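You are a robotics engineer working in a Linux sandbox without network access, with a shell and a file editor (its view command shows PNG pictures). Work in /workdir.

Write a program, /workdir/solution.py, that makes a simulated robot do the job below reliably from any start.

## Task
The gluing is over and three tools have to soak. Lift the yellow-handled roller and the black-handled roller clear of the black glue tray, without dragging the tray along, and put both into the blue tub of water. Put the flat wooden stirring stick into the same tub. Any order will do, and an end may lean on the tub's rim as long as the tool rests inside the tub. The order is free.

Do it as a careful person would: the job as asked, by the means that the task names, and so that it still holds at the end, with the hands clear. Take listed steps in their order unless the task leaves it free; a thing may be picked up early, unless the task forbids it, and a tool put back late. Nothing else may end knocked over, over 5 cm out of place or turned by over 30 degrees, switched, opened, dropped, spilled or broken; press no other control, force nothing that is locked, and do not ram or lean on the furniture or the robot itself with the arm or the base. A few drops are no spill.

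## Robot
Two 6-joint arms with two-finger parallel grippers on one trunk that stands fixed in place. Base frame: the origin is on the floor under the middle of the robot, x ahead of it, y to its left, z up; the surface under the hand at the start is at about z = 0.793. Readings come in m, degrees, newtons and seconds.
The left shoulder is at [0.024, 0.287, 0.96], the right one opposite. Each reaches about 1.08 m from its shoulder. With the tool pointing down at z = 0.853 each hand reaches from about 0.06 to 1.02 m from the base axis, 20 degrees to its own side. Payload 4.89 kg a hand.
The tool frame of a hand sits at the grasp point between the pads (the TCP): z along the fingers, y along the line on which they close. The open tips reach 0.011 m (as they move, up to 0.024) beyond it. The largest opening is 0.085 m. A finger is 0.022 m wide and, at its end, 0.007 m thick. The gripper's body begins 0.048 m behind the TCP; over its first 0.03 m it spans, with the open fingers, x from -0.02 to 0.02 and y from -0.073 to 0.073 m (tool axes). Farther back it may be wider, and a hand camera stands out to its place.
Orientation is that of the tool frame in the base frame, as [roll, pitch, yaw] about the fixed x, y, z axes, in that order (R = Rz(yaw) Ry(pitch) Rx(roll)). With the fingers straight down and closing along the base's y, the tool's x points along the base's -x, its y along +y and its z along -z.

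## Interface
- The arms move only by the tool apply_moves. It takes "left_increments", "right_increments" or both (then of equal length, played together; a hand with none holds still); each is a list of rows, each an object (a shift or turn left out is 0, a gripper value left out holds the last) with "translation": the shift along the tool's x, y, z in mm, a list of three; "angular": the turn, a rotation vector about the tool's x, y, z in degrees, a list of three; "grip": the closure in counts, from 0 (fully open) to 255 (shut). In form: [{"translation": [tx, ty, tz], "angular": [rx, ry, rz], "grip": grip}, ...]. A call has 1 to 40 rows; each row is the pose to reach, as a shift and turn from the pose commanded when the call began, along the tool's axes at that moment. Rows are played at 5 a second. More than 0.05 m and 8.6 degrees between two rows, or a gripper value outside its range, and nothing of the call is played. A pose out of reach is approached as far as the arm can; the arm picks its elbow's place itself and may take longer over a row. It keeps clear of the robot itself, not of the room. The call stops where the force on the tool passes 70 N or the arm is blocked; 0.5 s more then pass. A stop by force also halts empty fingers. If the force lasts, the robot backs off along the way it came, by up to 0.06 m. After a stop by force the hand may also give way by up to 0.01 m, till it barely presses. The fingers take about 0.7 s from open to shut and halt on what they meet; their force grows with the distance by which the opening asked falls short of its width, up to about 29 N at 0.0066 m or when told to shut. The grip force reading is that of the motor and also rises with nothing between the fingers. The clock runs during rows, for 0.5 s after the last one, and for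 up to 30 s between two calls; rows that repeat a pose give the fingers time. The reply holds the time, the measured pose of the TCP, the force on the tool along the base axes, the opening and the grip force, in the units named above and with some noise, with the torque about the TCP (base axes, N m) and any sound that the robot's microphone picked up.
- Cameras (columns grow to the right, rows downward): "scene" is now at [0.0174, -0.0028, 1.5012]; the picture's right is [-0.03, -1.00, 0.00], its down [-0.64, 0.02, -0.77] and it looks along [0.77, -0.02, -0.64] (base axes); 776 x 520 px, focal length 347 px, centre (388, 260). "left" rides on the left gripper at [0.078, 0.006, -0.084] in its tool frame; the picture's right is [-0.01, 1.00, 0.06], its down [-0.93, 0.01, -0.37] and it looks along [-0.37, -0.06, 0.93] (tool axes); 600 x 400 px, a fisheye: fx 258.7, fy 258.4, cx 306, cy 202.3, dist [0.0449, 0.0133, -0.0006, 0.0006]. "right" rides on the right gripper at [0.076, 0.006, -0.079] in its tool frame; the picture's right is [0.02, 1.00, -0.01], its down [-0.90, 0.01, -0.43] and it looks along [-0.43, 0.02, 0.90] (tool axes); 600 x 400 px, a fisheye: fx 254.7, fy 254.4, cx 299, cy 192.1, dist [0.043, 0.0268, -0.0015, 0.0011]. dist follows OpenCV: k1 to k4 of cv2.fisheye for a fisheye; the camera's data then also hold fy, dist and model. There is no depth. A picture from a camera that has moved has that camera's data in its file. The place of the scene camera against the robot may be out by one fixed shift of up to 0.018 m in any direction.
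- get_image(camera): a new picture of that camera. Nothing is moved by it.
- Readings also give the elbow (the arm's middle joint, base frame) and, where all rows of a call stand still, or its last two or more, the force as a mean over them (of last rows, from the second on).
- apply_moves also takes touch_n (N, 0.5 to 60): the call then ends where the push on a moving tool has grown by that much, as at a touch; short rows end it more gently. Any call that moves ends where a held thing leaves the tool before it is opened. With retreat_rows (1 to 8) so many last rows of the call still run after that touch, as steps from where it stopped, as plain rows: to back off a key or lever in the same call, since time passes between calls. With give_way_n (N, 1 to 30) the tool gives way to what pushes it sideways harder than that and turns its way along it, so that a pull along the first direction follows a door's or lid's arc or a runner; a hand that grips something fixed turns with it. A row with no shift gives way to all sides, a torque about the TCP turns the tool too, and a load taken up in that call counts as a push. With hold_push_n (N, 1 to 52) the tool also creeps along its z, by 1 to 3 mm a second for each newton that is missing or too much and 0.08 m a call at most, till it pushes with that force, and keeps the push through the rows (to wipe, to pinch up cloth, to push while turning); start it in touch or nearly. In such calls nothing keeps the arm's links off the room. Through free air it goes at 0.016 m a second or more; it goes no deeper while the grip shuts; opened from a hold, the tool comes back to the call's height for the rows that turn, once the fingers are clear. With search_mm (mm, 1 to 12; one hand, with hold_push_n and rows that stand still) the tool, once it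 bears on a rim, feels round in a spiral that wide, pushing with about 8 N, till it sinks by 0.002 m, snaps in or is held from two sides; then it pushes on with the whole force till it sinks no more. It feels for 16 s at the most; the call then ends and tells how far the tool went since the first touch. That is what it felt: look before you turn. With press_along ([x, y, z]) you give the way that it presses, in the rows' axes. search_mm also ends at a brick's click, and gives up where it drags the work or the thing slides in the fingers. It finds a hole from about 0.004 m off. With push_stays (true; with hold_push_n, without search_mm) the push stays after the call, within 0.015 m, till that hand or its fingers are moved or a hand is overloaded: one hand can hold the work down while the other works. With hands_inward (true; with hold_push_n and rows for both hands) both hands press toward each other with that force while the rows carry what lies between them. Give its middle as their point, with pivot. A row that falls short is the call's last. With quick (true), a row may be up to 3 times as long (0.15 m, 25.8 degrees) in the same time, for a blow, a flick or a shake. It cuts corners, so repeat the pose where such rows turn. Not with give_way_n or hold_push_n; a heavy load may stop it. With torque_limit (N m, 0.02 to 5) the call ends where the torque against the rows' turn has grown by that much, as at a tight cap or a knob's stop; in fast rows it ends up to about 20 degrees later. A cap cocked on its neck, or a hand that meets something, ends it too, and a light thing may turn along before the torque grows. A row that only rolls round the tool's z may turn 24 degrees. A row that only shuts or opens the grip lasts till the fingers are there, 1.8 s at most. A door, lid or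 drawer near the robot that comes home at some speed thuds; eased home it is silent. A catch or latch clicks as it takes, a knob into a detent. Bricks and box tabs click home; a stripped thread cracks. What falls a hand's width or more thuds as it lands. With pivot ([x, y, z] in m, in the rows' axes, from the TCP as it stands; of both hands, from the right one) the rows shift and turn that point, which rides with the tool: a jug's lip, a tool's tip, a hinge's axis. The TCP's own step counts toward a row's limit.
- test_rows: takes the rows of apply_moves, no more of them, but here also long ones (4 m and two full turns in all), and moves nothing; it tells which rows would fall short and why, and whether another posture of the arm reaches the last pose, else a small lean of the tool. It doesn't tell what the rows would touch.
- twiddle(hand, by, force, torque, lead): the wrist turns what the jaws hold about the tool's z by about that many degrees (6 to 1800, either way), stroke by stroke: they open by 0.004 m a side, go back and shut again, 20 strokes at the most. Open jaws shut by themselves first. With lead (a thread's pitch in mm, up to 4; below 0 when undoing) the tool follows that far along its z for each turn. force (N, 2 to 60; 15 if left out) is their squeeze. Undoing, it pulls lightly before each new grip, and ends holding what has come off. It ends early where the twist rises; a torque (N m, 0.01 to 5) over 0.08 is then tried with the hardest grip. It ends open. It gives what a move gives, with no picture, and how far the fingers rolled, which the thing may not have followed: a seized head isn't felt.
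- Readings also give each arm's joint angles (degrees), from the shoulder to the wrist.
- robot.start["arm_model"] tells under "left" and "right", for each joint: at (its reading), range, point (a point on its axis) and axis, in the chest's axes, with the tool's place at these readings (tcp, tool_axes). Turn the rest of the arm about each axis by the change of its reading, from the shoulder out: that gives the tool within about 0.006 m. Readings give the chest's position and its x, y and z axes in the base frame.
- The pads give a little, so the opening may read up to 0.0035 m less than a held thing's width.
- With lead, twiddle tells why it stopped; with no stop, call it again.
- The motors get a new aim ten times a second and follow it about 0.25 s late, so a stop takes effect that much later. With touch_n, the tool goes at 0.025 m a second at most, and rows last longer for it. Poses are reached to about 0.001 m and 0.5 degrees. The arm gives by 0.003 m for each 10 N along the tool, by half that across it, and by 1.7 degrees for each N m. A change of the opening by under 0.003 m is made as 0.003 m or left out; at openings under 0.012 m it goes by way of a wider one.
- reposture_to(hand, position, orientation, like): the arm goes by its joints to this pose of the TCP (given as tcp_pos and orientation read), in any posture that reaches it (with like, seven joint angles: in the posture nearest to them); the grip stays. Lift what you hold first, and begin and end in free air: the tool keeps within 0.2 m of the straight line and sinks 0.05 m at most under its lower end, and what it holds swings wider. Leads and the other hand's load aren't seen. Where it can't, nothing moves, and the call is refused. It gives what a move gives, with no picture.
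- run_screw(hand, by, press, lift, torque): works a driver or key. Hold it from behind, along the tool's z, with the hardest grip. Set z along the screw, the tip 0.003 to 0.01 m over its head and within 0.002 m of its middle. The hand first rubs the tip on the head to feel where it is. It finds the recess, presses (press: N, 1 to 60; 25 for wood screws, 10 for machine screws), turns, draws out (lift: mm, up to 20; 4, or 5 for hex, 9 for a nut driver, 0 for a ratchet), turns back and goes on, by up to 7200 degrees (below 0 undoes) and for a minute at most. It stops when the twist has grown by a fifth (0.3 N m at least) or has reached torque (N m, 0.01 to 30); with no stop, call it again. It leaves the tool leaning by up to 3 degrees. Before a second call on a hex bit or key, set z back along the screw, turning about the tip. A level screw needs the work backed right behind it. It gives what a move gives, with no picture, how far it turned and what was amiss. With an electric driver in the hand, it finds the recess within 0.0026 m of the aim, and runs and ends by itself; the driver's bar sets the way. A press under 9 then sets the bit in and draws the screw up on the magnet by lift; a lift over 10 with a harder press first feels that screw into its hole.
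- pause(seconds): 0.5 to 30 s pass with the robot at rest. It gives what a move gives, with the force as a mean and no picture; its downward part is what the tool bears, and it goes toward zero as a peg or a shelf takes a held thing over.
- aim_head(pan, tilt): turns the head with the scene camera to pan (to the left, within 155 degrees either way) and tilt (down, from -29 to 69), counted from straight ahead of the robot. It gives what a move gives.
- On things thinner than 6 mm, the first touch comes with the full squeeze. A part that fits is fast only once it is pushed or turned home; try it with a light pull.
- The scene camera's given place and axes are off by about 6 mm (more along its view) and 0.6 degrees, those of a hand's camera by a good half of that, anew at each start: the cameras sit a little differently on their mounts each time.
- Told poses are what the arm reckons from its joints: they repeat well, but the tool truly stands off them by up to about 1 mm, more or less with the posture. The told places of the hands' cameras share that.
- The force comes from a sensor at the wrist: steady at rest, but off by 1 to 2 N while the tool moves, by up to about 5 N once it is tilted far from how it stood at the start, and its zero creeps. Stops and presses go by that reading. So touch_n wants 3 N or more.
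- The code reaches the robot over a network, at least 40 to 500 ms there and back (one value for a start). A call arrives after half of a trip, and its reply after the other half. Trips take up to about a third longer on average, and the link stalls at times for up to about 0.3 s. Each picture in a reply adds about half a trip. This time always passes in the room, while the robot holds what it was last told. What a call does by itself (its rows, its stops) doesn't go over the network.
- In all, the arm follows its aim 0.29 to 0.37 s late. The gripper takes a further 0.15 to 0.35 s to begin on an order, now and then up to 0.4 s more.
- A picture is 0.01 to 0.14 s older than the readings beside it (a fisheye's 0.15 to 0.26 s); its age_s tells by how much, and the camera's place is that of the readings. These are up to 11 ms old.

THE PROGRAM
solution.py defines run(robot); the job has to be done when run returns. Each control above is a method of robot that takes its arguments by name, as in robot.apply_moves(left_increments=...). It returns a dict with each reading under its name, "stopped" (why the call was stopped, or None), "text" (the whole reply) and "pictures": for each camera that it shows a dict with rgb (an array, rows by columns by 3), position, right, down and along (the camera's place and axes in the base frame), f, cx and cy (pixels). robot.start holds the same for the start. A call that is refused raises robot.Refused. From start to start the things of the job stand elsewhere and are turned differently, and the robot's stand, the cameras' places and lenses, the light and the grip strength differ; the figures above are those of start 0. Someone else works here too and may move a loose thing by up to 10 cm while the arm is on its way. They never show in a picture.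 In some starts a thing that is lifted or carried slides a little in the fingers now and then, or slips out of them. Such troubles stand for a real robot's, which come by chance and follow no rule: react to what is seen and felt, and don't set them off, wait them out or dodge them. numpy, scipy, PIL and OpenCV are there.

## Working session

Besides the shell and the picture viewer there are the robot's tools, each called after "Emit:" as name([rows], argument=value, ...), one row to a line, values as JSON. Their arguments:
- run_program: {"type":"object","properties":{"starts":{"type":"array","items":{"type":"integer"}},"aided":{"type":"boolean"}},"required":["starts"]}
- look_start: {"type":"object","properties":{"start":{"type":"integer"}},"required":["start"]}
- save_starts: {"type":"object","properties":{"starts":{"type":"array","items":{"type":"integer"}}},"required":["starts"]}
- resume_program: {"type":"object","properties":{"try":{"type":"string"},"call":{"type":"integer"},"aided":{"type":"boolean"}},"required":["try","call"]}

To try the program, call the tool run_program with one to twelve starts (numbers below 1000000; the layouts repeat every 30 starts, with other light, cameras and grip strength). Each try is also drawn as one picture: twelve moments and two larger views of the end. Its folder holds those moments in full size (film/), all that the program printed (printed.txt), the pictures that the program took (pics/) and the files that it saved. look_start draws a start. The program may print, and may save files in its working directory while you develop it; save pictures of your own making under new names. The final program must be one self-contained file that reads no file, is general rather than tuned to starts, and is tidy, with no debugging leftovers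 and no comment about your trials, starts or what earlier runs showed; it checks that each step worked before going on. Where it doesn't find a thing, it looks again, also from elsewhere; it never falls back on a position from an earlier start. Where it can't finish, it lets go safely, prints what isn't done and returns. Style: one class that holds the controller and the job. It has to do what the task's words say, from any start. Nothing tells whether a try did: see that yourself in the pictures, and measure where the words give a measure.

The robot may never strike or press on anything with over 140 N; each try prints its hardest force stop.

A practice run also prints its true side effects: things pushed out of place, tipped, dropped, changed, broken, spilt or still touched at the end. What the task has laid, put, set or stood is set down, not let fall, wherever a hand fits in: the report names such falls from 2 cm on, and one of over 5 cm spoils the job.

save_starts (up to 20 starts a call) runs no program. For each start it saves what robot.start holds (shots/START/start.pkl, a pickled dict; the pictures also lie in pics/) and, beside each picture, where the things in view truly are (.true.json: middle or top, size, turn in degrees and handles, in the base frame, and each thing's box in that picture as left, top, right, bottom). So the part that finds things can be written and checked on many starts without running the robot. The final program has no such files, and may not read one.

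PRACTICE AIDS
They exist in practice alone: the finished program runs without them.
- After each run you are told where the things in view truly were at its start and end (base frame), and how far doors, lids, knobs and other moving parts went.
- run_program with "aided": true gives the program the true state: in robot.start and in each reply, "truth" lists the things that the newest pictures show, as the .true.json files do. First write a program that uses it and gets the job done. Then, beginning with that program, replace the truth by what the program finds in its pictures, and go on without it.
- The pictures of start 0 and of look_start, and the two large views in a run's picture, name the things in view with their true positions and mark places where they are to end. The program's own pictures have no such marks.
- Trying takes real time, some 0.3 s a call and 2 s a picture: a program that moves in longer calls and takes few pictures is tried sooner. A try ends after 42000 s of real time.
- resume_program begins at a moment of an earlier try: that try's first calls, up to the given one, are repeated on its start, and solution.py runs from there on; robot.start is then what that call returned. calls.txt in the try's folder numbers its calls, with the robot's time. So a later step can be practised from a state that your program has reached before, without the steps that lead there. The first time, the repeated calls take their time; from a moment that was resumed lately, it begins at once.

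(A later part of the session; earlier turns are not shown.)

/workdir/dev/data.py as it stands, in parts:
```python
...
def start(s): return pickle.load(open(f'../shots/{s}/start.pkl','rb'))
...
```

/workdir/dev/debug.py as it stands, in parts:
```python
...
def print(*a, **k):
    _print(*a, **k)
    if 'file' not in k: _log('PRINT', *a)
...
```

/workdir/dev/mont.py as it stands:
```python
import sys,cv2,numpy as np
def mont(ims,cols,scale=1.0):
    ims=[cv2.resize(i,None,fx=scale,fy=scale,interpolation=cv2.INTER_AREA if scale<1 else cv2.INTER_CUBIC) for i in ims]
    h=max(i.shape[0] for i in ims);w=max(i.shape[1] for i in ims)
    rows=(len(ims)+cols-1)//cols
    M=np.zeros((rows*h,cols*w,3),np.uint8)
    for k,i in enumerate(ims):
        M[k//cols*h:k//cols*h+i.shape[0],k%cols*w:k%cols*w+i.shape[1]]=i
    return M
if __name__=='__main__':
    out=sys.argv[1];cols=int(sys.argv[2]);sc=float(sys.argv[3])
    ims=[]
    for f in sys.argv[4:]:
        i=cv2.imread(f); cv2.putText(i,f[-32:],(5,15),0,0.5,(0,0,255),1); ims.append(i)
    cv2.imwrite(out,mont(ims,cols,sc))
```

```bash
cd /workdir/dev && cat head.py
```

```text
"""Put the stirring stick and the two glue rollers into the rinsing tub.

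A pose is [x, y, z, heading, pitch, roll] in metres and degrees, with x ahead,
y to the left and z up; a positive pitch lowers the x axis.  A hand's x points
away from its camera, and a roller's x from the middle of its handle to its nap.
Things are found by fitting their outlines and colours to the cameras' pictures.
"""
from itertools import product
from types import SimpleNamespace

import cv2
import numpy as np
from scipy.spatial import cKDTree
from scipy.spatial.transform import Rotation

SIDE = {"left": 1, "right": -1}
HAND_TO_TOOL = np.diag([-1.0, 1.0, -1.0])
FULL_OPENING = 0.0853
ROUGH_BENCH_HEIGHT = 0.793
TRAVEL_HEIGHT = 0.33                     # over the bench: the fingers clear the gift box
TRAVEL_REACH = 0.79                      # from the shoulder, at that height
ROCKING_ANGLE = 25
SKIMMING_HEIGHT = 0.0075                 # of the finger tips: they pass over a stick that has slipped out
ATTEMPTS = 4                             # for each tool in each of two rounds

TOOLS = ("stick", "black", "yellow")
LABELS = {"tub": "the tub", "stick": "the stirring stick",
          "black": "the black-handled roller", "yellow": "the yellow-handled roller"}

TUB_HALF = np.array([0.097, 0.077])      # inside, along and across
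TUB_LIP = 0.005
TUB_HEIGHT = 0.080
WATER_LEVEL = -0.046                     # from the rim
STICK_HALF = np.array([0.095, 0.009, 0.002])
HANDLE_HALF = 0.058
HANDLE_RADIUS = 0.009
NAP_REACH = 0.187                        # from the handle's middle to the nap's axis
NAP_RADIUS = 0.017
NAP_HALF = {"black": 0.049, "yellow": 0.024}
BOX_HALF = np.array([0.134, 0.136, 0.136])      # the pink gift box

COLOURS = ("blue", "not blue", "yellow", "black", "pale", "wood", "ground", "pink")
CELL = 0.002                             # of the level maps that are scanned for things
MAP_HEADINGS = np.arange(0, 180, 15)


# ---------------------------------------------------------------- geometry

def wrap(angle, period=360.0):
    return (angle + period / 2) % period - period / 2


def ramp(value, low, high):
    return np.clip((value - low) / (high - low), 0.0, 1.0)


def unit(vectors):
    return vectors / (np.linalg.norm(vectors, axis=-1, keepdims=True) + 1e-9)


def ahead(headings):
    angles = np.radians(headings)
    return np.stack([np.cos(angles), np.sin(angles), 0 * angles], -1)


def pose_at(point, heading=0.0, pitch=0.0, roll=0.0):
    return np.array([*point, heading, pitch, roll], float)


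def at_height(pose, z):
    return np.array([*pose[:2], z, *pose[3:]], float)


def raised(poses, height):
    return poses + pose_at((0, 0, height))


def axes_of(poses):
    angles = poses[..., 3:]
    return Rotation.from_euler("ZYX", angles.reshape(-1, 3), degrees=True).as_matrix().reshape(*angles.shape, 3)


def pose_from(points, axes):
    return np.concatenate([points, Rotation.from_matrix(axes).as_euler("ZYX", degrees=True)], -1)


def placed(pose, points):
    """Points of a thing's own frame, in the frame that its pose is given in."""
    return np.asarray(points, float) @ axes_of(pose).T + pose[:3]


def placed_at_each(poses, points):
    return points @ np.swapaxes(axes_of(poses), -1, -2) + poses[..., None, :3]


def local(pose, points):
    return (np.asarray(points, float) - pose[:3]) @ axes_of(pose)


def compose(outer, inner):
    return pose_from(axes_of(outer) @ inner[:3] + outer[..., :3], axes_of(outer) @ axes_of(inner))


def invert(pose):
    return pose_from(local(pose, np.zeros(3)), axes_of(pose).T)


def along_path(corners, spacing):
    """Points along a polyline, no farther apart than spacing."""
    corners = np.asarray(corners, float)
    parts = [np.linspace(a, b, int(np.ceil(np.linalg.norm((b - a)[:3]) / spacing)), endpoint=False)
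             for a, b in zip(corners, corners[1:])]
    return np.vstack(parts + [corners[-1:]])


def tip_reach(opening):
    """How far the finger tips stand beyond the grasp point."""
    return np.interp(opening, [0.0, 0.018, 0.030, 0.040, 0.055, FULL_OPENING],
                     [0.0245, 0.0242, 0.0236, 0.0227, 0.0203, 0.011])


# ---------------------------------------------------------------- shapes
# An outline is a table of short strokes.  Columns: both ends (6), the axis of a
# round part (3), both ends' offsets across the line of sight (2) and along it
# (2), the normal of the face that has to be in sight (3) and a weight.

def sharp_edge(corners, spacing, weight=1.0, facing=(0, 0, 0)):
    points = along_path(corners, spacing)
    return [[*a, *b, *unit(b - a), 0, 0, 0, 0, *facing, weight] for a, b in zip(points, points[1:])]


def round_sides(corners, spacing, weight=1.0):
    """Both silhouettes of a round part; each corner is x, y, z and radius."""
    points = along_path(corners, spacing)
    return [[*a[:3], *b[:3], *unit((b - a)[:3]), side * a[3], side * b[3], 0, 0, 0, 0, 0, weight]
            for a, b in zip(points, points[1:]) for side in (1, -1)]


def round_end(centre, outward, radius, weight=1.0):
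    angles = np.radians([-50, -15, 15, 50])
    return [[*centre, *centre, *outward, *radius * np.sin(pair), *radius * np.cos(pair), 0, 0, 0, weight]
            for pair in zip(angles, angles[1:])]


def patch(colour, corners, spacing, weight):
    points = along_path(corners, spacing)
    return [[*point, COLOURS.index(colour), weight / len(points)] for point in points]


def shape(strokes, patches):
    return SimpleNamespace(strokes=np.float32(strokes), patches=np.float32(patches).reshape(-1, 5))


def rectangle(half, z=0.0):
    return [(half[0] * a, half[1] * b, z) for a, b in ((1, 1), (-1, 1), (-1, -1), (1, -1), (1, 1))]


def fingers_shape():
    """The pads of the open hand, as its own camera sees them."""
    strokes, patches = [], []
    for side in (1, -1):
        inner, outer = side * FULL_OPENING / 2, side * (FULL_OPENING / 2 + 0.007)
        strokes += sharp_edge([(0.011, inner, 0.024), (0.011, inner, -0.011),
                               (-0.011, inner, -0.011), (-0.011, outer, -0.011)], 0.0025)
        strokes += sharp_edge([(-0.011, outer, -0.011), (-0.011, outer, 0.0265),
                               (-0.011, inner, 0.0265)], 0.0025, 0.5)
        patches += patch("black", [(0.004, inner, -0.006), (0.004, inner, 0.020)], 0.005, 0.1)
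    return shape(strokes, patches)


def tub_shape():
    """The tub about the middle of its rim."""
    strokes = sharp_edge(rectangle(TUB_HALF + TUB_LIP), 0.016) + sharp_edge(rectangle(TUB_HALF), 0.016, 0.6)
    foot = np.array(rectangle(TUB_HALF + 0.003, -TUB_HEIGHT))
    for a, b in zip(foot, foot[1:]):
        strokes += sharp_edge([a, b], 0.024, facing=unit((a + b) * [1, 1, 0]))
    return shape(strokes, patch("blue", rectangle(TUB_HALF + TUB_LIP / 2), 0.03, 0.35)
                 + patch("blue", rectangle(TUB_HALF - 0.008), 0.04, 0.35)
                 + patch("not blue", rectangle(TUB_HALF + TUB_LIP * 1.4), 0.03, 0.25))


def stick_shape():
    length, width, top = STICK_HALF
    strokes, patches = [], patch("wood", [(-0.085, 0, top), (0.085, 0, top)], 0.02, 0.3)
    for sign in (1, -1):
        strokes += sharp_edge([(0.007 - length, sign * width, top), (length - 0.007, sign * width, top)], 0.008)
        strokes += sharp_edge([(sign * length, -0.004, top), (sign * length, 0.004, top)], 0.003, 1.5)
        for end in (1, -1):      # a line that runs on past the end is not the stick
            strokes += sharp_edge([(end * (length + 0.008), sign * width, top),
                                   (end * (length + 0.032), sign * width, top)], 0.009, -0.7)
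        patches += patch("ground", [(-0.08, sign * 0.018, 0), (0.08, sign * 0.018, 0)], 0.03, 0.1)
    return shape(strokes, patches)


def bar_shape():
    """The stick's middle line, which has to end where the stick does."""
    beyond = [stroke for end in (1, -1) for stroke in sharp_edge([(end * 0.1, 0, 0), (end * 0.123, 0, 0)], 0.008, -1.9)]
    return shape(sharp_edge([(-0.09, 0, 0), (0.09, 0, 0)], 0.008) + beyond, [])


def roller_parts(colour):
    """Handle, wire and nap as lines of x, y, z and radius."""
    half = NAP_HALF[colour]
    handle = [(-HANDLE_HALF, 0, 0, 0.007), (0, 0, 0, 0.012), (HANDLE_HALF, 0, 0, 0.008)]
    wire = [(x, y, 0, 0.002) for x, y in
            ((HANDLE_HALF, 0), (0.112, 0), (0.152, -half - 0.013), (NAP_REACH - 0.005, -half - 0.013))]
    nap = [(NAP_REACH, -half, 0, NAP_RADIUS), (NAP_REACH, half, 0, NAP_RADIUS)]
    return handle, wire, nap


def roller_shape(colour):
    handle, wire, nap = roller_parts(colour)
    strokes = round_sides(handle, 0.01) + round_sides(wire, 0.014, 0.8) + round_sides(nap, 0.0125)
    strokes += round_end(handle[0][:3], (-1, 0, 0), handle[0][3], 1.5)
    strokes += round_end(handle[-1][:3], (1, 0, 0), handle[-1][3])
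    strokes += round_end(nap[0][:3], (0, -1, 0), NAP_RADIUS) + round_end(nap[1][:3], (0, 1, 0), NAP_RADIUS)
    inset = NAP_HALF[colour] - 0.008
    return shape(strokes, patch(colour, [(-0.052, 0, 0), (0.052, 0, 0)], 0.011, 0.6)
                 + patch("pale", [(NAP_REACH, -inset, 0), (NAP_REACH, inset, 0)], 0.012, 0.2))


def box_shape():
    """The gift box about its middle, with its open side at the back."""
    depth, width, height = BOX_HALF
    mouth = [(-depth, y, z) for y, z, _ in rectangle((width, height))]
    strokes = sharp_edge(mouth, 0.02) + sharp_edge(rectangle((depth, width), height), 0.03)
    for side in (1, -1):
        strokes += sharp_edge([(-depth, side * width, -height), (depth, side * width, -height),
                               (depth, side * width, height)], 0.03, facing=(0, side, 0))
    return shape(strokes, patch("pink", rectangle(BOX_HALF - 0.015, height), 0.04, 0.4)
                 + patch("pink", [(-depth, -0.12, 0.003 - height), (-depth, 0.12, 0.003 - height)], 0.02, 0.2))


SHAPES = {"fingers": fingers_shape(), "box": box_shape(), "tub": tub_shape(), "stick": stick_shape(),
          "bar": bar_shape(), "black": roller_shape("black"), "yellow": roller_shape("yellow")}


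# ---------------------------------------------------------------- vision

def to_pixels(view, rays):
    """Columns and rows of directions that are given in the camera's axes."""
    x, y, z = np.moveaxis(rays, -1, 0)
    if view.dist is None:
        scale = 1 / np.maximum(z, 1e-4)
    else:
        radius = np.hypot(x, y) + 1e-9
        angle = np.arctan2(radius, z)
        square = np.minimum(angle * angle, 2.5)
        k1, k2, k3, k4 = view.dist
        scale = angle * (1 + square * (k1 + square * (k2 + square * (k3 + square * k4)))) / radius
    return ((view.cx + view.fx * x * scale).astype(np.float32),
            (view.cy + view.fy * y * scale).astype(np.float32))


def project(view, points):
    return to_pixels(view, (points - view.eye) @ view.axes)


def sample(image, pixels):
    return cv2.remap(image, *pixels, cv2.INTER_LINEAR)


def level_grid(centre, half, z, cell):
    """Points of a level rectangle; rows run along x and columns along y."""
    x, y = np.meshgrid(*(np.arange(c - h, c + h, cell) for c, h in zip(centre, half)), indexing="ij")
    return np.dstack([x, y, np.full_like(x, z)])


def tint(rgb):
    """Log brightness, red against green, and yellow against blue."""
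    red, green, blue = np.moveaxis(np.log(rgb + 12.0), -1, 0)
    return np.stack([(red + green + blue) / 3, red - green, (red + green) / 2 - blue], -1)


def unlikeness(tints, others):
    return np.sqrt((tints - np.float32(others)) ** 2 @ np.float32([0.09, 1, 1]))


def blueness(tints):
    return ramp(-tints[..., 1] - 0.5 * tints[..., 2], 0.32, 0.45)


def colour_maps(rgb, bench_tint):
    """How well each pixel suits each of COLOURS, judged against the bench's own colour."""
    tints = tint(cv2.GaussianBlur(rgb, (0, 0), 0.8)) - bench_tint
    light, red, yellow = np.moveaxis(tints, -1, 0)
    blue = blueness(tints)
    wood = ramp(abs(red - 0.005), 0.155, 0.095) * ramp(abs(yellow - 0.11), 0.30, 0.21) * ramp(light, -0.8, -0.5)
    maps = {"blue": blue, "not blue": 1 - blue, "wood": wood, "ground": np.maximum(blue, wood),
            "yellow": ramp(yellow - 2 * np.maximum(red - 0.2, 0), 0.28, 0.48),
            "black": ramp(light, -0.2, -0.55) * ramp(yellow, 0.2, 0.0) * (1 - blue),
            "pale": ramp(light, -0.45, 0.0) * (1 - blue),
            "pink": ramp(red, 0.02, 0.1) * ramp(yellow, -0.12, -0.24)}
    return np.dstack([maps[name] for name in COLOURS]).astype(np.float32)


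def edge_field(rgb, blur, valid):
    """Doubled direction (a unit vector) and strength over the grain of the edge at each pixel."""
    smooth = cv2.GaussianBlur(rgb, (0, 0), blur)
    dx, dy = cv2.Scharr(smooth, -1, 1, 0, scale=1 / 32), cv2.Scharr(smooth, -1, 0, 1, scale=1 / 32)
    doubled = np.dstack([(dy * dy - dx * dx).sum(2), -2 * (dx * dy).sum(2)])
    strength = np.sqrt(np.linalg.norm(doubled, axis=2))
    grain = np.percentile(strength[valid > 0.5], 30) if (valid > 0.5).any() else 0.0
    return unit(doubled), (strength / (0.6 + 1.5 * grain))[..., None]


def edge_maps(rgb, valid):
    """Edges for a wide search, for judging a fit and for polishing it."""
    direction, strength = edge_field(rgb, 1.0, valid)
    plain = direction * strength ** 2 / (1 + strength ** 2)
    return {"wide": cv2.GaussianBlur(plain, (0, 0), 2.5), "plain": plain,
            "sharp": direction * np.log1p(strength ** 2) / 4}


def outline(strokes, eyes):
    """Ends of the strokes as seen from each of the eyes, and whether they face that eye."""
    ends, axis = strokes[:, :6].reshape(-1, 2, 3), strokes[:, 6:9]
    sight = ends.mean(1) - eyes[:, None]
    across = unit(np.cross(axis, sight))
    behind = np.cross(axis, across) * np.sign((axis * sight).sum(-1, keepdims=True))
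    points = (ends + strokes[:, 9:11, None] * across[:, :, None] + strokes[:, 11:13, None] * behind[:, :, None])
    return points, (strokes[:, 13:16] * sight).sum(-1) <= 0


def evidence(view, form, poses, edges):
    """For each pose: edge agreement, edge weight in sight, colour agreement, colour weight in sight."""
    turned = np.swapaxes(axes_of(poses), 1, 2)
    eyes = (turned @ (view.eye - poses[:, :3])[..., None])[..., 0].astype(np.float32)
    cameras = (turned @ view.axes).astype(np.float32)
    points, facing = outline(form.strokes, eyes)
    column, row = to_pixels(view, (points.reshape(len(poses), -1, 3) - eyes[:, None]) @ cameras)
    middle = (column[:, ::2] + column[:, 1::2]) / 2, (row[:, ::2] + row[:, 1::2]) / 2
    dx, dy = column[:, ::2] - column[:, 1::2], row[:, ::2] - row[:, 1::2]
    field = sample(view.edges[edges], middle)
    agreement = (field[..., 0] * (dx * dx - dy * dy) + field[..., 1] * 2 * dx * dy) / (dx * dx + dy * dy + 1e-6)
    weight = form.strokes[:, 16]
    agreement = np.where(weight < 0, np.maximum(agreement, 0), agreement)
    weight = weight * facing * sample(view.valid, middle) / weight[weight > 0].sum()

    spots = to_pixels(view, (form.patches[:, :3] - eyes[:, None]) @ cameras)
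    suits = np.zeros_like(spots[0])
    for index in np.unique(form.patches[:, 3]).astype(int):
        own = form.patches[:, 3] == index
        suits[:, own] = sample(view.colours[index], spots)[:, own]
    share = form.patches[:, 4] * sample(view.valid, spots)
    return np.array([(agreement * weight).sum(1), np.maximum(weight, 0).sum(1), (suits * share).sum(1), share.sum(1)])


def merit(views, form, poses, edges):
    """Agreement beyond chance, so that what is out of sight counts neither way."""
    edge, edge_seen, colour, colour_seen = np.mean([evidence(view, form, poses, edges) for view in views], 0)
    return edge - 0.15 * edge_seen + colour - 0.5 * colour_seen


def judge(views, name, pose):
    """A sighting: the pose with its merit, its mean agreements and the share that was in sight."""
    form = SHAPES[name]
    edge, edge_seen, colour, colour_seen = np.mean([evidence(view, form, pose[None], "plain")[:, 0]
                                                    for view in views], 0)
    return SimpleNamespace(pose=pose, merit=merit(views, form, pose[None], "plain")[0], seen=edge_seen,
                           edge=edge / max(edge_seen, 0.1), colour=colour / max(colour_seen, 0.05))


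def climb(views, name, pose, spread, edges, rounds, anchor=None, slack=None):
    """Evolve a pose toward the best merit; slack is how far it may cheaply stray from the anchor."""
    random = np.random.default_rng(0)
    spread = np.asarray(spread, float)
    covariance, best, best_value = np.eye(6), pose, -np.inf
    shares = np.log(12.5 / np.arange(1, 13))
    shares /= shares.sum()
    for _ in range(rounds):
        steps = random.standard_normal((80, 6)) @ np.linalg.cholesky(covariance + 1e-9 * np.eye(6)).T
        steps[0] = 0
        poses = pose + steps * spread
        values = merit(views, SHAPES[name], poses, edges)
        if anchor is not None:
            values -= 0.01 * (((poses - anchor) / slack) ** 2).sum(1)
        order = np.argsort(-values)[:len(shares)]
        if values[order[0]] > best_value:
            best, best_value = poses[order[0]], values[order[0]]
        covariance = 0.4 * covariance + 0.6 * (steps[order].T * shares) @ steps[order]
        pose = shares @ poses[order]
    return best


def fit(views, name, guess, spread):
    """Refine a guess that may be out by about spread in each of its six figures."""
    spread = np.asarray(spread, float)
    slack = 2 * spread + 1e-6
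    starts = (guess, climb(views, name, guess, spread, "wide", 10, guess, slack))
    poses = [climb(views, name, start, spread * 0.4, "plain", 10, guess, slack) for start in starts]
    pose = max(poses, key=lambda pose: judge(views, name, pose).merit)
    return judge(views, name, climb(views, name, pose, spread * 0.15, "sharp", 12, guess, slack))


def best_sighting(sightings):
    return max(sightings, key=lambda sighting: sighting.merit)


def best_fit(views, name, guesses, spread):
    return best_sighting(fit(views, name, guess, spread) for guess in guesses)


def convincing(sighting, edge=0.65, colour=0.75, seen=0.25):
    return sighting.edge > edge and sighting.colour > colour and sighting.seen > seen


def best_of(views, name, poses, count):
    """The likeliest of many poses."""
    values = np.concatenate([merit(views, SHAPES[name], part, "wide")
                             for part in np.array_split(poses, len(poses) // 2000 + 1)])
    return poses[np.argsort(-values)[:count]]


def edge_layers(rgb, valid):
    """For each of MAP_HEADINGS: where a level map shows an edge that runs that way."""
    direction, strength = edge_field(rgb, 0.7, valid)
    field = direction * strength ** 2 / (1 + strength ** 2)
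    return [cv2.dilate(field @ np.float32(ahead(180 - 2 * heading)[:2]), np.ones((2, 2))) - 0.25
            for heading in MAP_HEADINGS]


def bar_layer(tints, heading):
    """Where a level map shows the middle of a wooden bar: lighter than its margins, on the same ground both sides."""
    def shifted(image, offset):
        return cv2.warpAffine(image, np.column_stack([np.eye(2), offset[1::-1] / CELL]), image.shape[1::-1])

    smooth = np.mean([shifted(tints, step * ahead(heading)) for step in np.linspace(-0.006, 0.006, 5)], 0)
    top, margin, shade, ground = (np.array([shifted(smooth, side * offset * ahead(heading + 90)) for side in (1, -1)])
                                  for offset in (0.004, 0.0105, 0.013, 0.020))
    warmth = np.float32([1, 0, 0.5])
    rise = (top @ warmth - np.minimum(margin @ warmth, shade @ warmth)).min(0)
    wooden = ramp(unlikeness(smooth, (0.1, 0.02, 0.05)), 0.26, 0.18) * ramp(unlikeness(*top), 0.14, 0.07)
    on_bench = ramp(unlikeness(ground, 0).max(0), 0.2, 0.11) * ramp(unlikeness(*ground), 0.16, 0.08)
    return ramp(rise, 0, 0.03) * wooden * np.maximum(on_bench, blueness(ground).min(0))


def scan(view, name, centre, half, z, count):
    """The likeliest level poses of a thing at height z within a rectangle, and how well each of them matches."""
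    form = SHAPES[name]
    ends, facing = outline(form.strokes, np.array([[0, 0, 9.0]]))
    ends, weights = ends[0, facing[0]], form.strokes[facing[0], 16]
    weights = np.r_[weights / weights[weights > 0].sum(), form.patches[:, 4]]
    border = int(np.linalg.norm(ends, axis=2).max() / CELL) + 2
    grid = level_grid(centre, np.add(half, border * CELL), z, CELL)
    pixels = project(view, grid)
    rgb = sample(cv2.GaussianBlur(view.rgb, (0, 0), 0.7), pixels)
    valid = cv2.erode(sample(view.valid, pixels), np.ones((3, 3)))
    if name == "bar":
        layers = [bar_layer(tint(rgb) - view.bench_tint, heading) for heading in MAP_HEADINGS]
    else:
        layers = edge_layers(rgb, valid) + [sample(colour, pixels) - 0.5 for colour in view.colours]
    layers = np.float32(layers) * valid
    rows, columns = np.subtract(valid.shape, 2 * border)
    turns = ([(heading, 0, roll) for heading in range(-180, 180, 3) for roll in (0, 180)] if name in NAP_HALF
             else [(heading, 0, 0) for heading in range(-90, 90, 2)])
    best = np.full((rows, columns), -9, np.float32)
    best_turn = np.zeros((rows, columns), int)
    for index, turn in enumerate(turns):
        pose = pose_at((0, 0, 0), *turn)
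        turned = placed(pose, ends)
        kinds = np.r_[abs((turned[:, 1] - turned[:, 0]) @ ahead(MAP_HEADINGS).T).argmax(1),
                      len(MAP_HEADINGS) + form.patches[:, 3]]
        offsets = np.round(np.vstack([turned.mean(1), placed(pose, form.patches[:, :3])])[:, :2] / CELL) + border
        total = np.zeros((rows, columns), np.float32)
        for kind, (i, j), weight in zip(kinds.astype(int), offsets.astype(int), weights):
            cv2.scaleAdd(layers[kind, i:i + rows, j:j + columns], float(weight), total, total)
        best_turn[total > best] = index
        np.maximum(best, total, out=best)
    poses, matches = [], []
    for _ in range(count):
        i, j = np.unravel_index(best.argmax(), best.shape)
        poses.append(pose_at(grid[i + border, j + border], *turns[best_turn[i, j]]))
        matches.append(best[i, j])
        cv2.circle(best, (int(j), int(i)), 8, -9, -1)
    return poses, matches


def search_stick(view, centre, half, bench):
    """The stick is nearly of the bench's colour, so its likeness to a bar stands in for its colour."""
    sightings = []
    for height in (0, TUB_HEIGHT):
        for guess, match in zip(*scan(view, "bar", centre, half, bench + height + 2 * STICK_HALF[2], 3)):
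            sighting = fit([view], "stick", guess, (0.004, 0.004, 0.004, 2, 3, 0))
            sighting.colour, sighting.merit = match, match + sighting.edge * sighting.seen
            sightings.append(sighting)
    return best_sighting(sightings)


def search(view, name, centre, half, bench):
    """The best sighting of a thing that lies on the bench, in the tray or across the tub."""
    if name == "stick":
        return search_stick(view, centre, half, bench)
    if name == "tub":
        heights, count, spread = TUB_HEIGHT + np.linspace(-0.016, 0.016, 5), 1, (0.003, 0.003, 0.004, 1.5, 0, 0)
    else:
        heights, count, spread = (0.014, 0.053, 0.090), 3, (0.004, 0.004, 0.006, 2, 5, 4)
    guesses = [guess for height in heights for guess in scan(view, name, centre, half, bench + height, count)[0]]
    return best_fit([view], name, guesses, spread)


def gripper_blocks(opening):
    """Corners of blocks, in the hand's frame, that cover the gripper in its own camera."""
    tip, gap = -tip_reach(opening), opening / 2
    knuckle = [(0.016, gap + 0.002, tip + 0.040), (0.016, gap + 0.034, tip + 0.040),
               (0.021, 0.012, 0.075), (0.021, 0.068, 0.075)]
    blocks = [[(0.011, gap, tip), (0.011, gap + 0.008, tip), (0.011, gap, tip + 0.038),
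               (0.011, gap + 0.018, tip + 0.038), (0.008, gap + 0.014, tip + 0.012)], knuckle]
    blocks = [[(front * x, side * y, z) for x, y, z in block for front in (1, -1)]
              for block in blocks for side in (1, -1)]
    return [np.array(block) for block in blocks] + [np.array(list(product((-0.024, 0.03), (-0.04, 0.04), (0.06, 0.075))))]


def make_view(picture, bench_tint, hand=None, opening=None, shift=(0, 0, 0)):
    """A picture prepared for fitting: its camera's place corrected by shift, and its own gripper masked."""
    rgb = picture["rgb"].astype(np.float32)
    fisheye = picture.get("model") == "fisheye"
    view = SimpleNamespace(
        rgb=rgb, hand=hand, eye=np.array(picture["position"], float),
        axes=np.column_stack([picture["right"], picture["down"], picture["along"]]),
        fx=picture["f"], fy=picture.get("fy", picture["f"]), cx=picture["cx"], cy=picture["cy"],
        dist=[float(k) for k in picture["dist"]] if fisheye else None)
    valid = np.ones(rgb.shape[:2], np.uint8)
    if fisheye:
        lit = np.argwhere(cv2.GaussianBlur(rgb.max(2), (0, 0), 2) > 20)[:, ::-1].astype(np.int32)
        valid = cv2.fillConvexPoly(valid * 0, cv2.convexHull(np.ascontiguousarray(lit)), 1)
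    view.eye += shift if hand is None else axes_of(hand) @ shift
    if opening is not None:
        for block in gripper_blocks(opening):
            points = along_path([corner for pair in product(block, block) for corner in pair], 0.01)
            pixels = np.column_stack(project(view, placed(hand, points)))
            cv2.fillConvexPoly(valid, cv2.convexHull(pixels.round().astype(np.int32)), 0)
    view.valid = cv2.erode(valid, np.ones((5, 5)), borderValue=0).astype(np.float32)
    view.edges = edge_maps(rgb, view.valid)
    if bench_tint is None:
        pixels = project(view, level_grid((0.58, -0.05), (0.12, 0.5), ROUGH_BENCH_HEIGHT, 0.005))
        bench_tint = commonest(tint(sample(cv2.blur(rgb, (5, 5)), pixels))[sample(view.valid, pixels) > 0.9])
    view.bench_tint = bench_tint
    view.colours = cv2.split(colour_maps(rgb, bench_tint))
    return view


def commonest(tints):
    """The middle of the largest cluster of tints."""
    middle = np.median(tints, 0)
    for _ in range(4):
        distance = unlikeness(tints, middle)
        middle = np.median(tints[distance <= np.median(distance)], 0)
    return middle


def seen_from(view, pose):
    """The same view with the frame of that pose as its world."""
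    return SimpleNamespace(**{**vars(view), "eye": local(pose, view.eye), "axes": axes_of(pose).T @ view.axes})


def without(view, balls):
    """The same view with all masked that these balls (x, y, z, radius) hide."""
    valid = view.valid.copy()
    shell = unit(np.array(list(product((-1, 0, 1), repeat=3))))
    for ball in balls:
        pixels = np.column_stack(project(view, ball[:3] + (ball[3] + 0.002) * shell))
        cv2.fillConvexPoly(valid, cv2.convexHull(pixels.clip(-3000, 3000).round().astype(np.int32)), 0)
    return SimpleNamespace(**{**vars(view), "valid": valid})


def within_rim(view, tub):
    """The same view with all masked that lies outside the tub's rim."""
    rim = np.column_stack(project(view, placed(tub, along_path(rectangle(TUB_HALF), 0.02))))
    window = cv2.fillPoly(np.zeros_like(view.valid), [rim.round().astype(np.int32)], 1)
    return SimpleNamespace(**{**vars(view), "valid": view.valid * window})
```

```bash
cd /workdir/dev && cat debug.py dry.py mk.sh summ.py; cat rec.py | head -80
```

```text
# ================= development only
import pickle, time, traceback
np.set_printoptions(precision=1, suppress=True, linewidth=200)
_T0 = time.time(); _T = {}; _N = [0]; _J = []
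def _log(*a):
    with open('log.txt', 'a') as f: print(*a, file=f)
def _mm(p): return np.array(p) * [1e3, 1e3, 1e3, 1, 1, 1]
def _true(name):
    o = _T.get({'tub': 'rinsing tub', 'stick': 'stirring stick', 'box': 'plain gift box'}.get(name, name + ' glue roller'))
    if o is None: return None
    if name == 'tub': return pose_at(np.array(o['centre']) + [0, 0, .04], o['yaw'])
    if name == 'stick': return pose_at(o['centre'], o['yaw'], o['tilt'])
    if name == 'box': return pose_at(o['centre'], o['yaw'] + 90)
    p = pose_at(o['centre'], wrap(o['yaw'] + 90), o['tilt'])
    return pose_at(placed(p, [-.0667, .0108, 0]), *p[3:])
class _Robot:
    def __init__(s, r): s.r = r; s.start = r.start; s.Refused = r.Refused; s.note(r.start)
    def note(s, rep):
        for o in rep.get('truth') or []: _T[o['name']] = o
    def __getattr__(s, n):
        def call(**kw):
            rep = getattr(s.r, n)(**kw); s.note(rep); _N[0] += 1; j = _J[0]
            h = 'left' if 'left_increments' in kw else 'right'
            if n == 'apply_moves':
                j.readings = rep; x = ''
                if j.held and _true(j.held.name) is not None: x = 'true-in-hand %s' % _mm(compose(invert(j.pose(h)), _true(j.held.name)))[[0, 2, 4]]
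                st = rep['stopped']; st = 'TOUCH' if st and 'as much as' in st else st or ''
                st += ' '.join(k + ':' + str(v) for k, v in rep.items() if 'out of reach' in k)
                _log(_N[0], 't%.0f' % rep['time_s'], h[0], len(kw[h + '_increments']), _mm(j.pose(h)), 'F', rep[h + '_contact_force'], 'w%.1f' % (rep[h + '_grip_width'] * 1e3), st, x, *[v for k, v in rep.items() if 'sound' in k or 'heard' in k])
            if n == 'test_rows' and h + ' hand would fall short' in rep: _log(_N[0], 'test', rep['text'][:110])
            if n == 'get_image':
                c = kw['camera']
                pickle.dump(dict(pic=rep['pictures'][c], truth=dict(_T), cam=c, hand=j.pose(c) if c in SIDE else None, opening=j.opening(c) if c in SIDE else None, shift=j.camera_shift[c], tint=j.bench_tint.get(c), last_seen=dict(j.last_seen), bench=j.bench), open('v_%03d_%s.pkl' % (_N[0], c), 'wb'))
                _log(_N[0], 'picture', c, 'wall %.0f' % (time.time() - _T0))
            return rep
        return call
_judge, _convincing = judge, convincing
def judge(views, name, pose):
    s = _judge(views, name, pose); s.name = name; return s
def convincing(s, *a, **k):
    ok = _convincing(s, *a, **k); who = traceback.extract_stack()[-2].name; t = _true(s.name) if s.name != 'fingers' else None; e = ''
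    if t is not None and s.pose[2] > .5:
        d = s.pose - t; d[3] = wrap(d[3], 360 if s.name in NAP_HALF else 180); e = 'err %s' % _mm(d)[:5]
    _log('   SEE', who, s.name, 'ok' if ok else 'NO', _mm(s.pose), 'e%.2f c%.2f s%.2f' % (s.edge, s.colour, s.seen), e)
    return ok
_print = print
def print(*a, **k):
    _print(*a, **k)
    if 'file' not in k: _log('PRINT', *a)
def run(robot):
    job = SoakingJob(_Robot(robot)); _J.append(job); t = time.process_time()
    if '_scenario' in globals(): _scenario(job)
    try: job.run()
    except Exception: _log(traceback.format_exc()); raise
    _log('END cpu %.0f' % (time.process_time() - t), {k: _mm(v).round().tolist() for k, v in job.soaking.items()}, 'bench', job.bench)
def _scenario(job):
    plan = job.plan_delivery
    def dry(hand):
        path = plan(hand)
        if job.held.name == 'stick': path[-1][2] = max(path[-1][2], job.last_seen['tub'][2] - 0.008)
        return path
    job.plan_delivery = dry
cd /workdir/dev; cat head.py job.py "$@" > ../solution.py; python3 -m py_compile ../solution.py && wc -l ../solution.py
import sys,glob,re,collections
import numpy as np
S=collections.defaultdict(list)
for pat in sys.argv[1:]:
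  for lf in sorted(glob.glob(f'/workdir/runs/{pat}*/log.txt')):
    s=lf.split('/')[-2].replace('_start','/'); txt=open(lf).read()
    for m in re.finditer(r'SEE (\w+) (\w+) (ok|NO) \[.*?\] e(\S+) c(\S+) s(\S+)',txt):
        S[m[1],m[2],m[3]].append((float(m[4]),float(m[5]),float(m[6]),s))
    F=max(np.linalg.norm(eval(x)) for x in re.findall(r' F (\[.*?\])',txt))
    end=re.search(r'END cpu \d+ (.*) bench',txt)
    print(s,'Fmax %.0f'%F,end and end[1].replace('.0','').replace("'",'').replace(', ',' '))
for k,v in sorted(S.items()):
    f=min if k[2]=='ok' else max
    e=f(v,key=lambda x:x[0]); c=f(v,key=lambda x:x[1]); m=f(v,key=lambda x:x[0]*x[1])
    print(*k,len(v),*(['e %.2f(%s) c %.2f(%s) s %.2f'%(e[0],e[3],c[1],c[3],min(x[2] for x in v))] if k[2]=='ok' else [m]))
import glob,pickle,time,sys,re
exec(open('/workdir/dev/head.py').read()+open('/workdir/dev/job.py').read())
from data import true_pose,err,draw,crop,sheet
def files(run,s): return sorted(glob.glob(f'/workdir/runs/{run}_start{s}/v_*.pkl'))
def load(f):
    d=SimpleNamespace(**pickle.load(open(f,'rb')))
    d.view=make_view(d.pic,d.tint,d.hand,d.opening,d.shift); return d
def at(run,s,n): return load(glob.glob(f'/workdir/runs/{run}_start{s}/v_{n:03d}_*.pkl')[0])
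def tagged(pattern,who):
    """pictures that were followed by a SEE <who> line"""
    for lf in sorted(glob.glob(f'/workdir/runs/{pattern}/log.txt')):
        last=None
        for line in open(lf):
            m=re.match(r'(\d+) picture (\w+)',line)
            if m: last=lf.replace('log.txt','v_%03d_%s.pkl'%(int(m[1]),m[2]))
            if 'SEE '+who in line and last: yield last; last=None
from data import start
from scipy.optimize import least_squares
_M=start(0)['arm_model']
def fk(hand,q):
    m=_M[hand]; P=np.vstack([m['point'],m['tcp'],np.array(m['tcp'])+.1*np.array(m['tool_axes']).T[[0,2]]])
    for i in reversed(range(7)):
        P[i:]=Rotation.from_rotvec(np.multiply(m['axis'][i],q[i]-m['at'][i]),degrees=True).apply(P[i:]-P[i])+P[i]
    return P+[0,0,.96]
def arm_balls(hand,pose,opening):
    want=placed(pose,[(0,0,0),(-.1,0,0),(0,0,-.1)]); q0=np.array(_M[hand]['at']); q0[6]+=SIDE[hand]*pose[3]
    r=least_squares(lambda q:(fk(hand,q)[7:]-want).ravel(),q0); assert r.cost<1e-4,r.cost
    P=fk(hand,r.x)
    chain=np.vstack([P[3:6],placed(pose,(0,0,.25))])
    return np.vstack([along_path(np.column_stack([chain,[.07]*4]),.04),balls_at(pose,hand_balls(opening))])
```

```bash
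cd /workdir/dev && cat t41.py t42.py; python3 -c "
from data import start
s=start(0)
for h in ('left','right'):
    m=s['arm_model'][h]; print(h, m['at'], m['range'])
"; grep -h " test " ../runs/021_start*/log.txt | sed -E 's/^[0-9]+ //' | cut -c1-120 | sed -E 's/[0-9.]+/N/g' | sort | uniq -c | sort -rn | head
```

```text
import glob,re,sys,numpy as np
R={}
for lf in sorted(sum([glob.glob(f'../runs/{p}*/log.txt') for p in sys.argv[1:]],[])):
    tr=None
    for line in open(lf):
        m=re.search(r'true-in-hand \[([^]]*)\]',line)
        if m: tr=np.array(m[1].split(),float)
        m=re.search(r'SEE watch_load (\w+) (\w+) \[([^]]*)\] e(\S+) c(\S+) s(\S+)',line)
        if m:
            p=np.array(m[3].split(),float); back=abs(p[3])>90 and m[1]!='stick'
            R.setdefault(m[1]+('-back' if back else ''),[]).append((lf[8:11]+'_'+lf.split('start')[1][:-8],*tr,*(p[[0,2,4]]-tr),float(m[4]),float(m[5])))
np.set_printoptions(precision=2,suppress=True,linewidth=150)
for k,v in R.items():
    A=np.array([r[1:] for r in v]); print(k,len(A),'true x z pitch | err x z pitch | e c'); print(np.percentile(A,[0,5,50,95,100],axis=0))
    for r in v:
        if k.endswith('back') or (k!='stick' and (abs(r[3])>3 or r[2]<-9 or abs(r[6])>4)): print('   ',r[0],np.array(r[1:]))
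from rec import *
from multiprocessing import Pool
G=[]
for lf in sorted(sum([glob.glob(f'../runs/{p}*/log.txt') for p in ('012','017','021')],[])):
    cur=None; fresh=True
    for line in open(lf):
        if 'SEE refit' in line: fresh=True
        m=re.search(r'\[([^]]*)\] F.*true-in-hand \[([^]]*)\]',line)
        if m:
            tr=np.array(m[2].split(),float)
            if fresh: first=tr; fresh=False; cur=None
        m=re.match(r'(\d+) picture (\w+)',line)
        if m: last=lf.replace('log.txt','v_%03d_%s.pkl'%(int(m[1]),m[2]))
        m=re.search(r'SEE watch_load (black|yellow)',line)
        if m:
            z0=first[1] if abs(first[2])<2 else -3.
            if cur is None: cur=(m[1],np.array([first[0]/1e3,0,z0/1e3-.0015,0 if first[0]>0 else 180,0,2]),[]); G.append(cur)
            cur[2].append((last,np.degrees(np.arcsin((z0-tr[1]+66.7*np.sin(np.radians(tr[2])))/92))))
def curves(g):
    name,pose,obs=g; out=[]
    for f,p in obs:
        d=load(f); v=seen_from(d.view,d.hand); way=np.cos(np.radians(pose[3]))
        S=[fit([v],name,compose(pose_at((0,0,0),pitch=way*sag),pose),SP) for sag in range(-8,25,4)]
        out.append((f[8:],name,way,p,np.array([s.merit for s in S]),np.array([s.edge for s in S]),np.array([s.pose[0] for s in S])))
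    return out
SP=eval(sys.argv[1])
with Pool(2) as p: R=sum(p.map(curves,G),[])
pickle.dump(R,open('t42.pkl','wb')); sag=np.arange(-8,25,4); np.set_printoptions(precision=2)
for k in (0,.002,.004,.006,.01,1):
    e=np.array([sag[2:][np.argmax(r[4][2:]-k*sag[2:])]-r[3] for r in R]); print(k,'rms %.1f'%np.sqrt((e**2).mean()),np.percentile(e,[0,2,10,90,98,100]))
for r in R:
    if r[3]>3.5 or r[2]<0 or sag[r[4].argmax()]-r[3]>6: print(r[0][:-9],r[1][0],'p%.0f'%r[3],(100*(r[4]-r[4][2])).round().astype(int),'e%.2f'%r[5][2])
left [14.91, 5.32, 0.0, 85.61, 90.92, 90.01, 14.89] [[-170.0, 170.0], [-95.0, 112.0], [0.0, 0.0], [2.0, 164.0], [-66.0, 273.0], [-170.0, 170.0], [-175.0, 175.0]]
right [9.61, -0.2, 0.0, 88.04, 87.79, 89.91, 9.72] [[-170.0, 170.0], [-95.0, 112.0], [0.0, 0.0], [2.0, 164.0], [-66.0, 273.0], [-170.0, 170.0], [-175.0, 175.0]]
     52 test left hand would fall short: row N, N, N, N (row N: joint N at its end (N is at the shoulder); short by N m
     26 test left hand would fall short: row N, N, N, N, N, N (row N: the arm is stretched; short by N m and N degree
     24 test left hand would fall short: row N, N (row N: the arm is stretched; short by N m and N degrees; another p
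     22 test left hand would fall short: row N, N, N, N, N (row N: the arm is stretched; short by N m and N degrees; 
     18 test left hand would fall short: row N, N, N, N, N, N, N, N, N (row N: the arm is stretched; short by N m and N
     15 test left hand would fall short: row N, N (row N: joint N at its end (N is at the shoulder); short by N m and N
     11 test left hand would fall short: row N, N, N, N (row N: the arm is stretched; short by N m and N degrees; ano
     11 test left hand would fall short: row N (row N: joint N at its end (N is at the shoulder); short by N m and N 
     10 test left hand would fall short: row N, N, N (row N: joint N at its end (N is at the shoulder); short by N m an
      7 test left hand would fall short: row N, N, N, N, N, N (row N: the arm is stretched; short by N m and N degre
```

```bash
cd /workdir && sed -E 's/ +/ /g' runs/021_start102/log.txt | grep -v picture | cut -c1-140 | awk '/ test /{n++; if(n>3) next} !/ test /{if(n>3) print "   ... tests:", n; n=0} {print}' | tail -n 75
```

```text
 SEE contents black ok [466.6 -56.9 881.8 -53.5 15.6 3.5] e0.94 c1.00 s1.00 err [-1.5 -0.6 -3.6 1.5 -0.4]
 SEE contents yellow NO [466.8 -58.3 883.7 -51.6 20.9 154.8] e0.73 c0.25 s1.00 err [-260.8 -261.3 33.4 -50.6 18.9]
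 SEE contents stick ok [ 504.9 -135.3 819.5 -15.6 4.4 0. ] e0.95 c0.98 s0.96 err [-1.1 0.7 -9.5 0.4 4.4]
98 t221 r 16 [ 481.8 -620.7 1127. 0.4 -0.1 -0.4] F [0.0, 1.1, -0.4] w85.1 
99 t225 l 16 [ 827.4 229.1 1125.5 -0.1 0. -0.1] F [-0.1, 0.4, 0.0] w85.1 
 SEE find yellow ok [725.1 203. 849.2 -0.4 3.3 2.6] e0.90 c1.00 s1.00 err [-2.5 0. -1.1 0.6 1.3]
 SEE find yellow ok [725.1 203. 849.2 -0.4 3.3 2.6] e0.90 c1.00 s1.00 err [-2.5 0. -1.1 0.6 1.3]
102 t230 l 11 [ 700.4 273.5 1034.6 -0.1 3.1 -0.1] F [-0.3, -0.1, 0.5] w85.1 
104 t232 l 4 [699.7 202.5 994.9 -0.5 3.6 -0.1] F [-0.1, 0.5, 0.3] w85.1 
 SEE refit yellow ok [725.6 203.7 852.4 -0.5 3.7 0.6] e0.88 c1.00 s1.00 err [-2. 0.8 2.1 0.5 1.7]
106 t235 l 2 [699.7 202.7 994.6 -0.5 3.6 -0.1] F [-0.8, 0.2, 0.2] w42.0 
107 t237 l 5 [701. 203.9 903.3 -0.5 3.7 0.3] F [-0.1, 0.0, 0.7] w42.0 
 SEE refit yellow ok [726.1 203.1 852.4 0. 3.7 0.6] e0.88 c1.00 s0.76 err [-1.4 0.1 2.1 1. 1.7]
109 t238 l 3 [700.9 203.6 890.6 -0. 3.7 -0.1] F [-0.4, 0.2, 0.7] w42.0 
110 t243 l 19 [702.2 203. 858. -0. 3.7 -0.1] F [0.1, -0.1, 0.7] w42.0 
111 t245 l 2 [702.1 202.9 858.1 -0.1 3.7 -0.1] F [0.0, 0.0, 0.8] w17.1 
112 t248 l 9 [701.3 203.1 883. -0. 3.7 -0.1] F [-0.3, -0.1, -0.7] w17.1 true-in-hand [26.5 -6. -1.7]
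 SEE watch_load yellow ok [25.1 -0.5 -5.2 0.4 1.7 1.6] e0.94 c0.96 s0.31 
 SEE watch_tub tub ok [ 509.6 -142.7 874.7 -54.8 0. 0. ] e0.81 c0.75 s0.43 err [-4.4 3.3 -0.3 0.2 0. ]
116 t259 l 39 [ 545.8 -297.6 970.2 119.4 -1.7 -0.2] F [0.2, 0.3, -0.2] w17.1 true-in-hand [25.7 -6. 7.7]
 SEE watch_load yellow ok [24.5 0.1 -8.2 0.1 9.1 1.3] e0.86 c1.00 s0.39 
 SEE watch_tub tub ok [ 510.3 -144.6 874.7 -54.5 0. 0. ] e0.79 c0.74 s0.54 err [-3.7 1.4 -0.3 0.5 0. ]
119 test left hand would fall short: row 1, 2, 3, 4 (row 1: the arm is stretched; short by 0.001 m and 5.0 degrees; ano
120 test left hand would fall short: row 1, 7, 8, 9, 11 (row 1: the arm is stretched; short by 0.001 m and 5.0 degrees;
121 test left hand would fall short: row 1, 2, 3, 4 (row 1: the arm is stretched; short by 0.001 m and 5.0 degrees; ano
   ... tests: 122
PRINT Setback: there is no clear way into the tub for the yellow-handled roller.
242 t289 l 21 [ 604.8 -106.6 966.1 37.2 4.1 -0. ] F [-0.1, -0.4, -0.1] w17.1 true-in-hand [25.8 -7.1 9.9]
243 t294 l 20 [703.5 202.4 889.9 -0.2 2.1 0.2] F [-0.2, -0.4, 2.5] w17.1 true-in-hand [26.5 -6.1 9.9]
244 t297 l 13 [703.1 201.9 858.1 -0.1 2.1 0.2] F [-0.9, 0.3, 3.1] w17.1 true-in-hand [26.4 -2.6 0.9]
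245 t299 l 2 [703.4 201.9 857.1 -0.1 3.6 0.2] F [-0.4, 0.0, 0.5] w47.3 true-in-hand [26.3 -5.1 -1.6]
246 t301 l 7 [702.8 202.9 897. -0.1 3.6 0.2] F [-0.4, -0.1, 0.2] w47.3 
247 t304 l 8 [ 703. 202.3 1125. -0.1 0. -0.1] F [-0.2, 0.0, 0.1] w47.3 
248 t306 l 2 [ 703. 202.3 1125. -0.1 0. -0.1] F [-0.3, 0.0, 0.0] w85.1 
249 t309 l 15 [ 480.6 619.9 1123.7 -0.1 0. -0.1] F [-0.3, -0.2, 0.4] w85.1 
250 t314 r 18 [ 523.8 -145.5 1046.8 -0.2 0.1 0.2] F [0.2, 1.0, 0.3] w85.1 
 SEE inspect_tub tub ok [ 512.4 -146. 875. -55. 0. 0. ] e0.89 c0.93 s0.70 err [-1.6 -0. 0. 0. 0. ]
 SEE contents black ok [465.7 -57.2 883.3 -53.3 15.7 4.9] e0.95 c1.00 s1.00 err [-1.4 -1.9 -2.1 1.7 -0.3]
 SEE contents yellow NO [465.7 -56.5 881.7 -52.7 17.2 37.2] e0.75 c0.25 s1.00 err [-263.6 -257.3 31.4 -52.7 15.2]
 SEE contents stick ok [ 505.4 -135.5 819.3 -15.5 6.7 0. ] e0.95 c0.98 s0.96 err [-0.6 0.5 -9.7 0.5 6.7]
252 t322 r 16 [ 480.3 -620.8 1124.7 -0.1 -0.1 -0.1] F [0.2, 0.8, -0.7] w85.1 
253 t326 l 16 [ 767.4 202.2 1125.4 -0.1 0. -0. ] F [-0.3, 0.2, 0.4] w85.1 
 SEE find yellow ok [726.1 201.7 851.8 0.2 3.9 2.7] e0.95 c1.00 s1.00 err [-3.2 0.9 1.5 0.2 1.9]
 SEE find yellow ok [726.1 201.7 851.8 0.2 3.9 2.7] e0.95 c1.00 s1.00 err [-3.2 0.9 1.5 0.2 1.9]
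256 t330 l 10 [ 700.4 271.8 1038.1 0.3 3.9 0.1] F [-0.5, 0.0, 0.9] w85.1 
258 t332 l 4 [701.5 201.1 997.4 0.3 3.8 0.1] F [-0.3, 0.2, 0.3] w85.1 
 SEE refit yellow ok [727.6 201.8 851.9 0.1 4.1 -0.5] e0.89 c1.00 s1.00 err [-1.8 1. 1.6 0.1 2.1]
260 t335 l 2 [701.4 201.2 997.5 0.3 3.8 0.1] F [-0.2, 0.3, 0.3] w42.0 
261 t337 l 5 [703.4 201.4 901.9 -0.1 4.2 -0.2] F [-0.6, 0.0, 0.8] w42.0 
 SEE refit yellow ok [726.8 201.6 851.9 0.7 4.1 -0.5] e0.89 c1.00 s0.77 err [-2.6 0.8 1.6 0.7 2.1]
263 t338 l 3 [701.2 201.6 891.1 0.9 3.7 -0.2] F [-0.4, 0.0, 0.8] w42.0 
264 t343 l 19 [702.1 201.3 857.6 0.9 4.1 0.1] F [-0.5, 0.2, 0.9] w42.0 
265 t345 l 2 [702.1 201.3 857.7 0.8 4.1 0.1] F [-0.6, -0.1, 1.1] w17.1 
266 t347 l 9 [701.5 201.2 882.2 0.8 4.2 0.1] F [-0.5, 0.0, -0.5] w17.1 true-in-hand [28.2 -5.8 -2.2]
 SEE watch_load yellow ok [25.2 -0.5 -4.7 0.2 2.6 -0.8] e0.90 c0.96 s0.31 
 SEE watch_tub tub ok [ 509.3 -142.6 875. -54.8 0. 0. ] e0.81 c0.75 s0.43 err [-4.7 3.4 0. 0.2 0. ]
270 t359 l 40 [ 529. -306. 971.3 114.4 -2.8 0.2] F [-0.5, 0.3, -0.3] w17.1 true-in-hand [27.3 -1.3 4.8]
 SEE watch_load yellow ok [24.7 0.3 -4. 0.4 4.3 -1.5] e0.94 c1.00 s0.34 
 SEE watch_tub tub ok [ 509.8 -144.7 875. -54.9 0. 0. ] e0.76 c0.75 s0.54 err [-4.2 1.3 0. 0.1 0. ]
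274 t363 l 3 [ 530.6 -305.3 969.9 114.8 -4.1 0. ] F [-0.3, -0.1, -0.3] w17.1 true-in-hand [27.9 1.6 7.1]
275 t367 l 5 [ 526.3 -295.8 911.3 114.8 12.6 -0.2] F [0.1, 0.1, 0.3] w17.1 true-in-hand [27.7 -5.2 1.4]
276 t369 l 14 [ 525.4 -296.4 898.7 114.8 12.4 -0.2] F [-0.2, 0.4, 1.5] w17.1 TOUCH true-in-hand [27.2 -6.5 4.6]
277 t371 l 2 [ 525.4 -296.4 898.7 114.8 12.4 -0.2] F [0.2, 0.2, 1.0] w47.3 true-in-hand [32.4 0.5 12.7]
278 t373 l 7 [ 525.3 -296.6 938.8 114.3 12.5 -0.2] F [-0.5, 0.0, -0.1] w47.3 
279 t375 l 7 [ 490. -242.3 1124.7 114.9 0. -0.1] F [-0.4, -0.5, 0.1] w47.3 
280 t377 l 2 [ 491.1 -242.2 1124.7 114.9 0. -0.1] F [-0.4, 0.0, 0.4] w85.1 
281 t382 l 24 [ 478.5 620.2 1123.2 0. -0.1 -0.1] F [-0.2, -0.4, 0.5] w85.1 
282 t387 r 18 [ 522.5 -146.3 1045. -0.2 0. -0.1] F [0.3, 0.4, -0.1] w85.1 
 SEE inspect_tub tub ok [ 512.7 -145.9 874.1 -55.1 0. 0. ] e0.83 c0.90 s0.70 err [-1.3 0.1 -0.9 -0.1 0. ]
 SEE contents black ok [465.8 -57.1 883. -53.2 15.7 4.5] e0.95 c1.00 s1.00 err [-1.3 -0.9 -2.4 1.8 -0.3]
 SEE contents yellow ok [ 513.1 -268.3 882.8 113.9 18.5 10.9] e0.93 c1.00 s1.00 err [ 5.6 1.4 -9.4 4.9 -6.5]
 SEE contents stick ok [ 514.8 -145.7 829.1 -4.3 4.2 0. ] e0.94 c0.99 s0.94 err [ 0.8 0.3 -0.9 -0.3 4.2]
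284 t395 r 16 [ 481.3 -620. 1124.9 -0.1 -0.1 -0.1] F [0.4, 0.9, -0.8] w85.1 
PRINT All three tools are in the tub.
END cpu 71 {'black': [-100.0, 12.0, 9.0, 2.0, 16.0, 4.0], 'yellow': [101.0, -70.0, 9.0, 169.0, 18.0, 11.0], 'stick': [1.0, 2.0, -45.0, 51.0,
```

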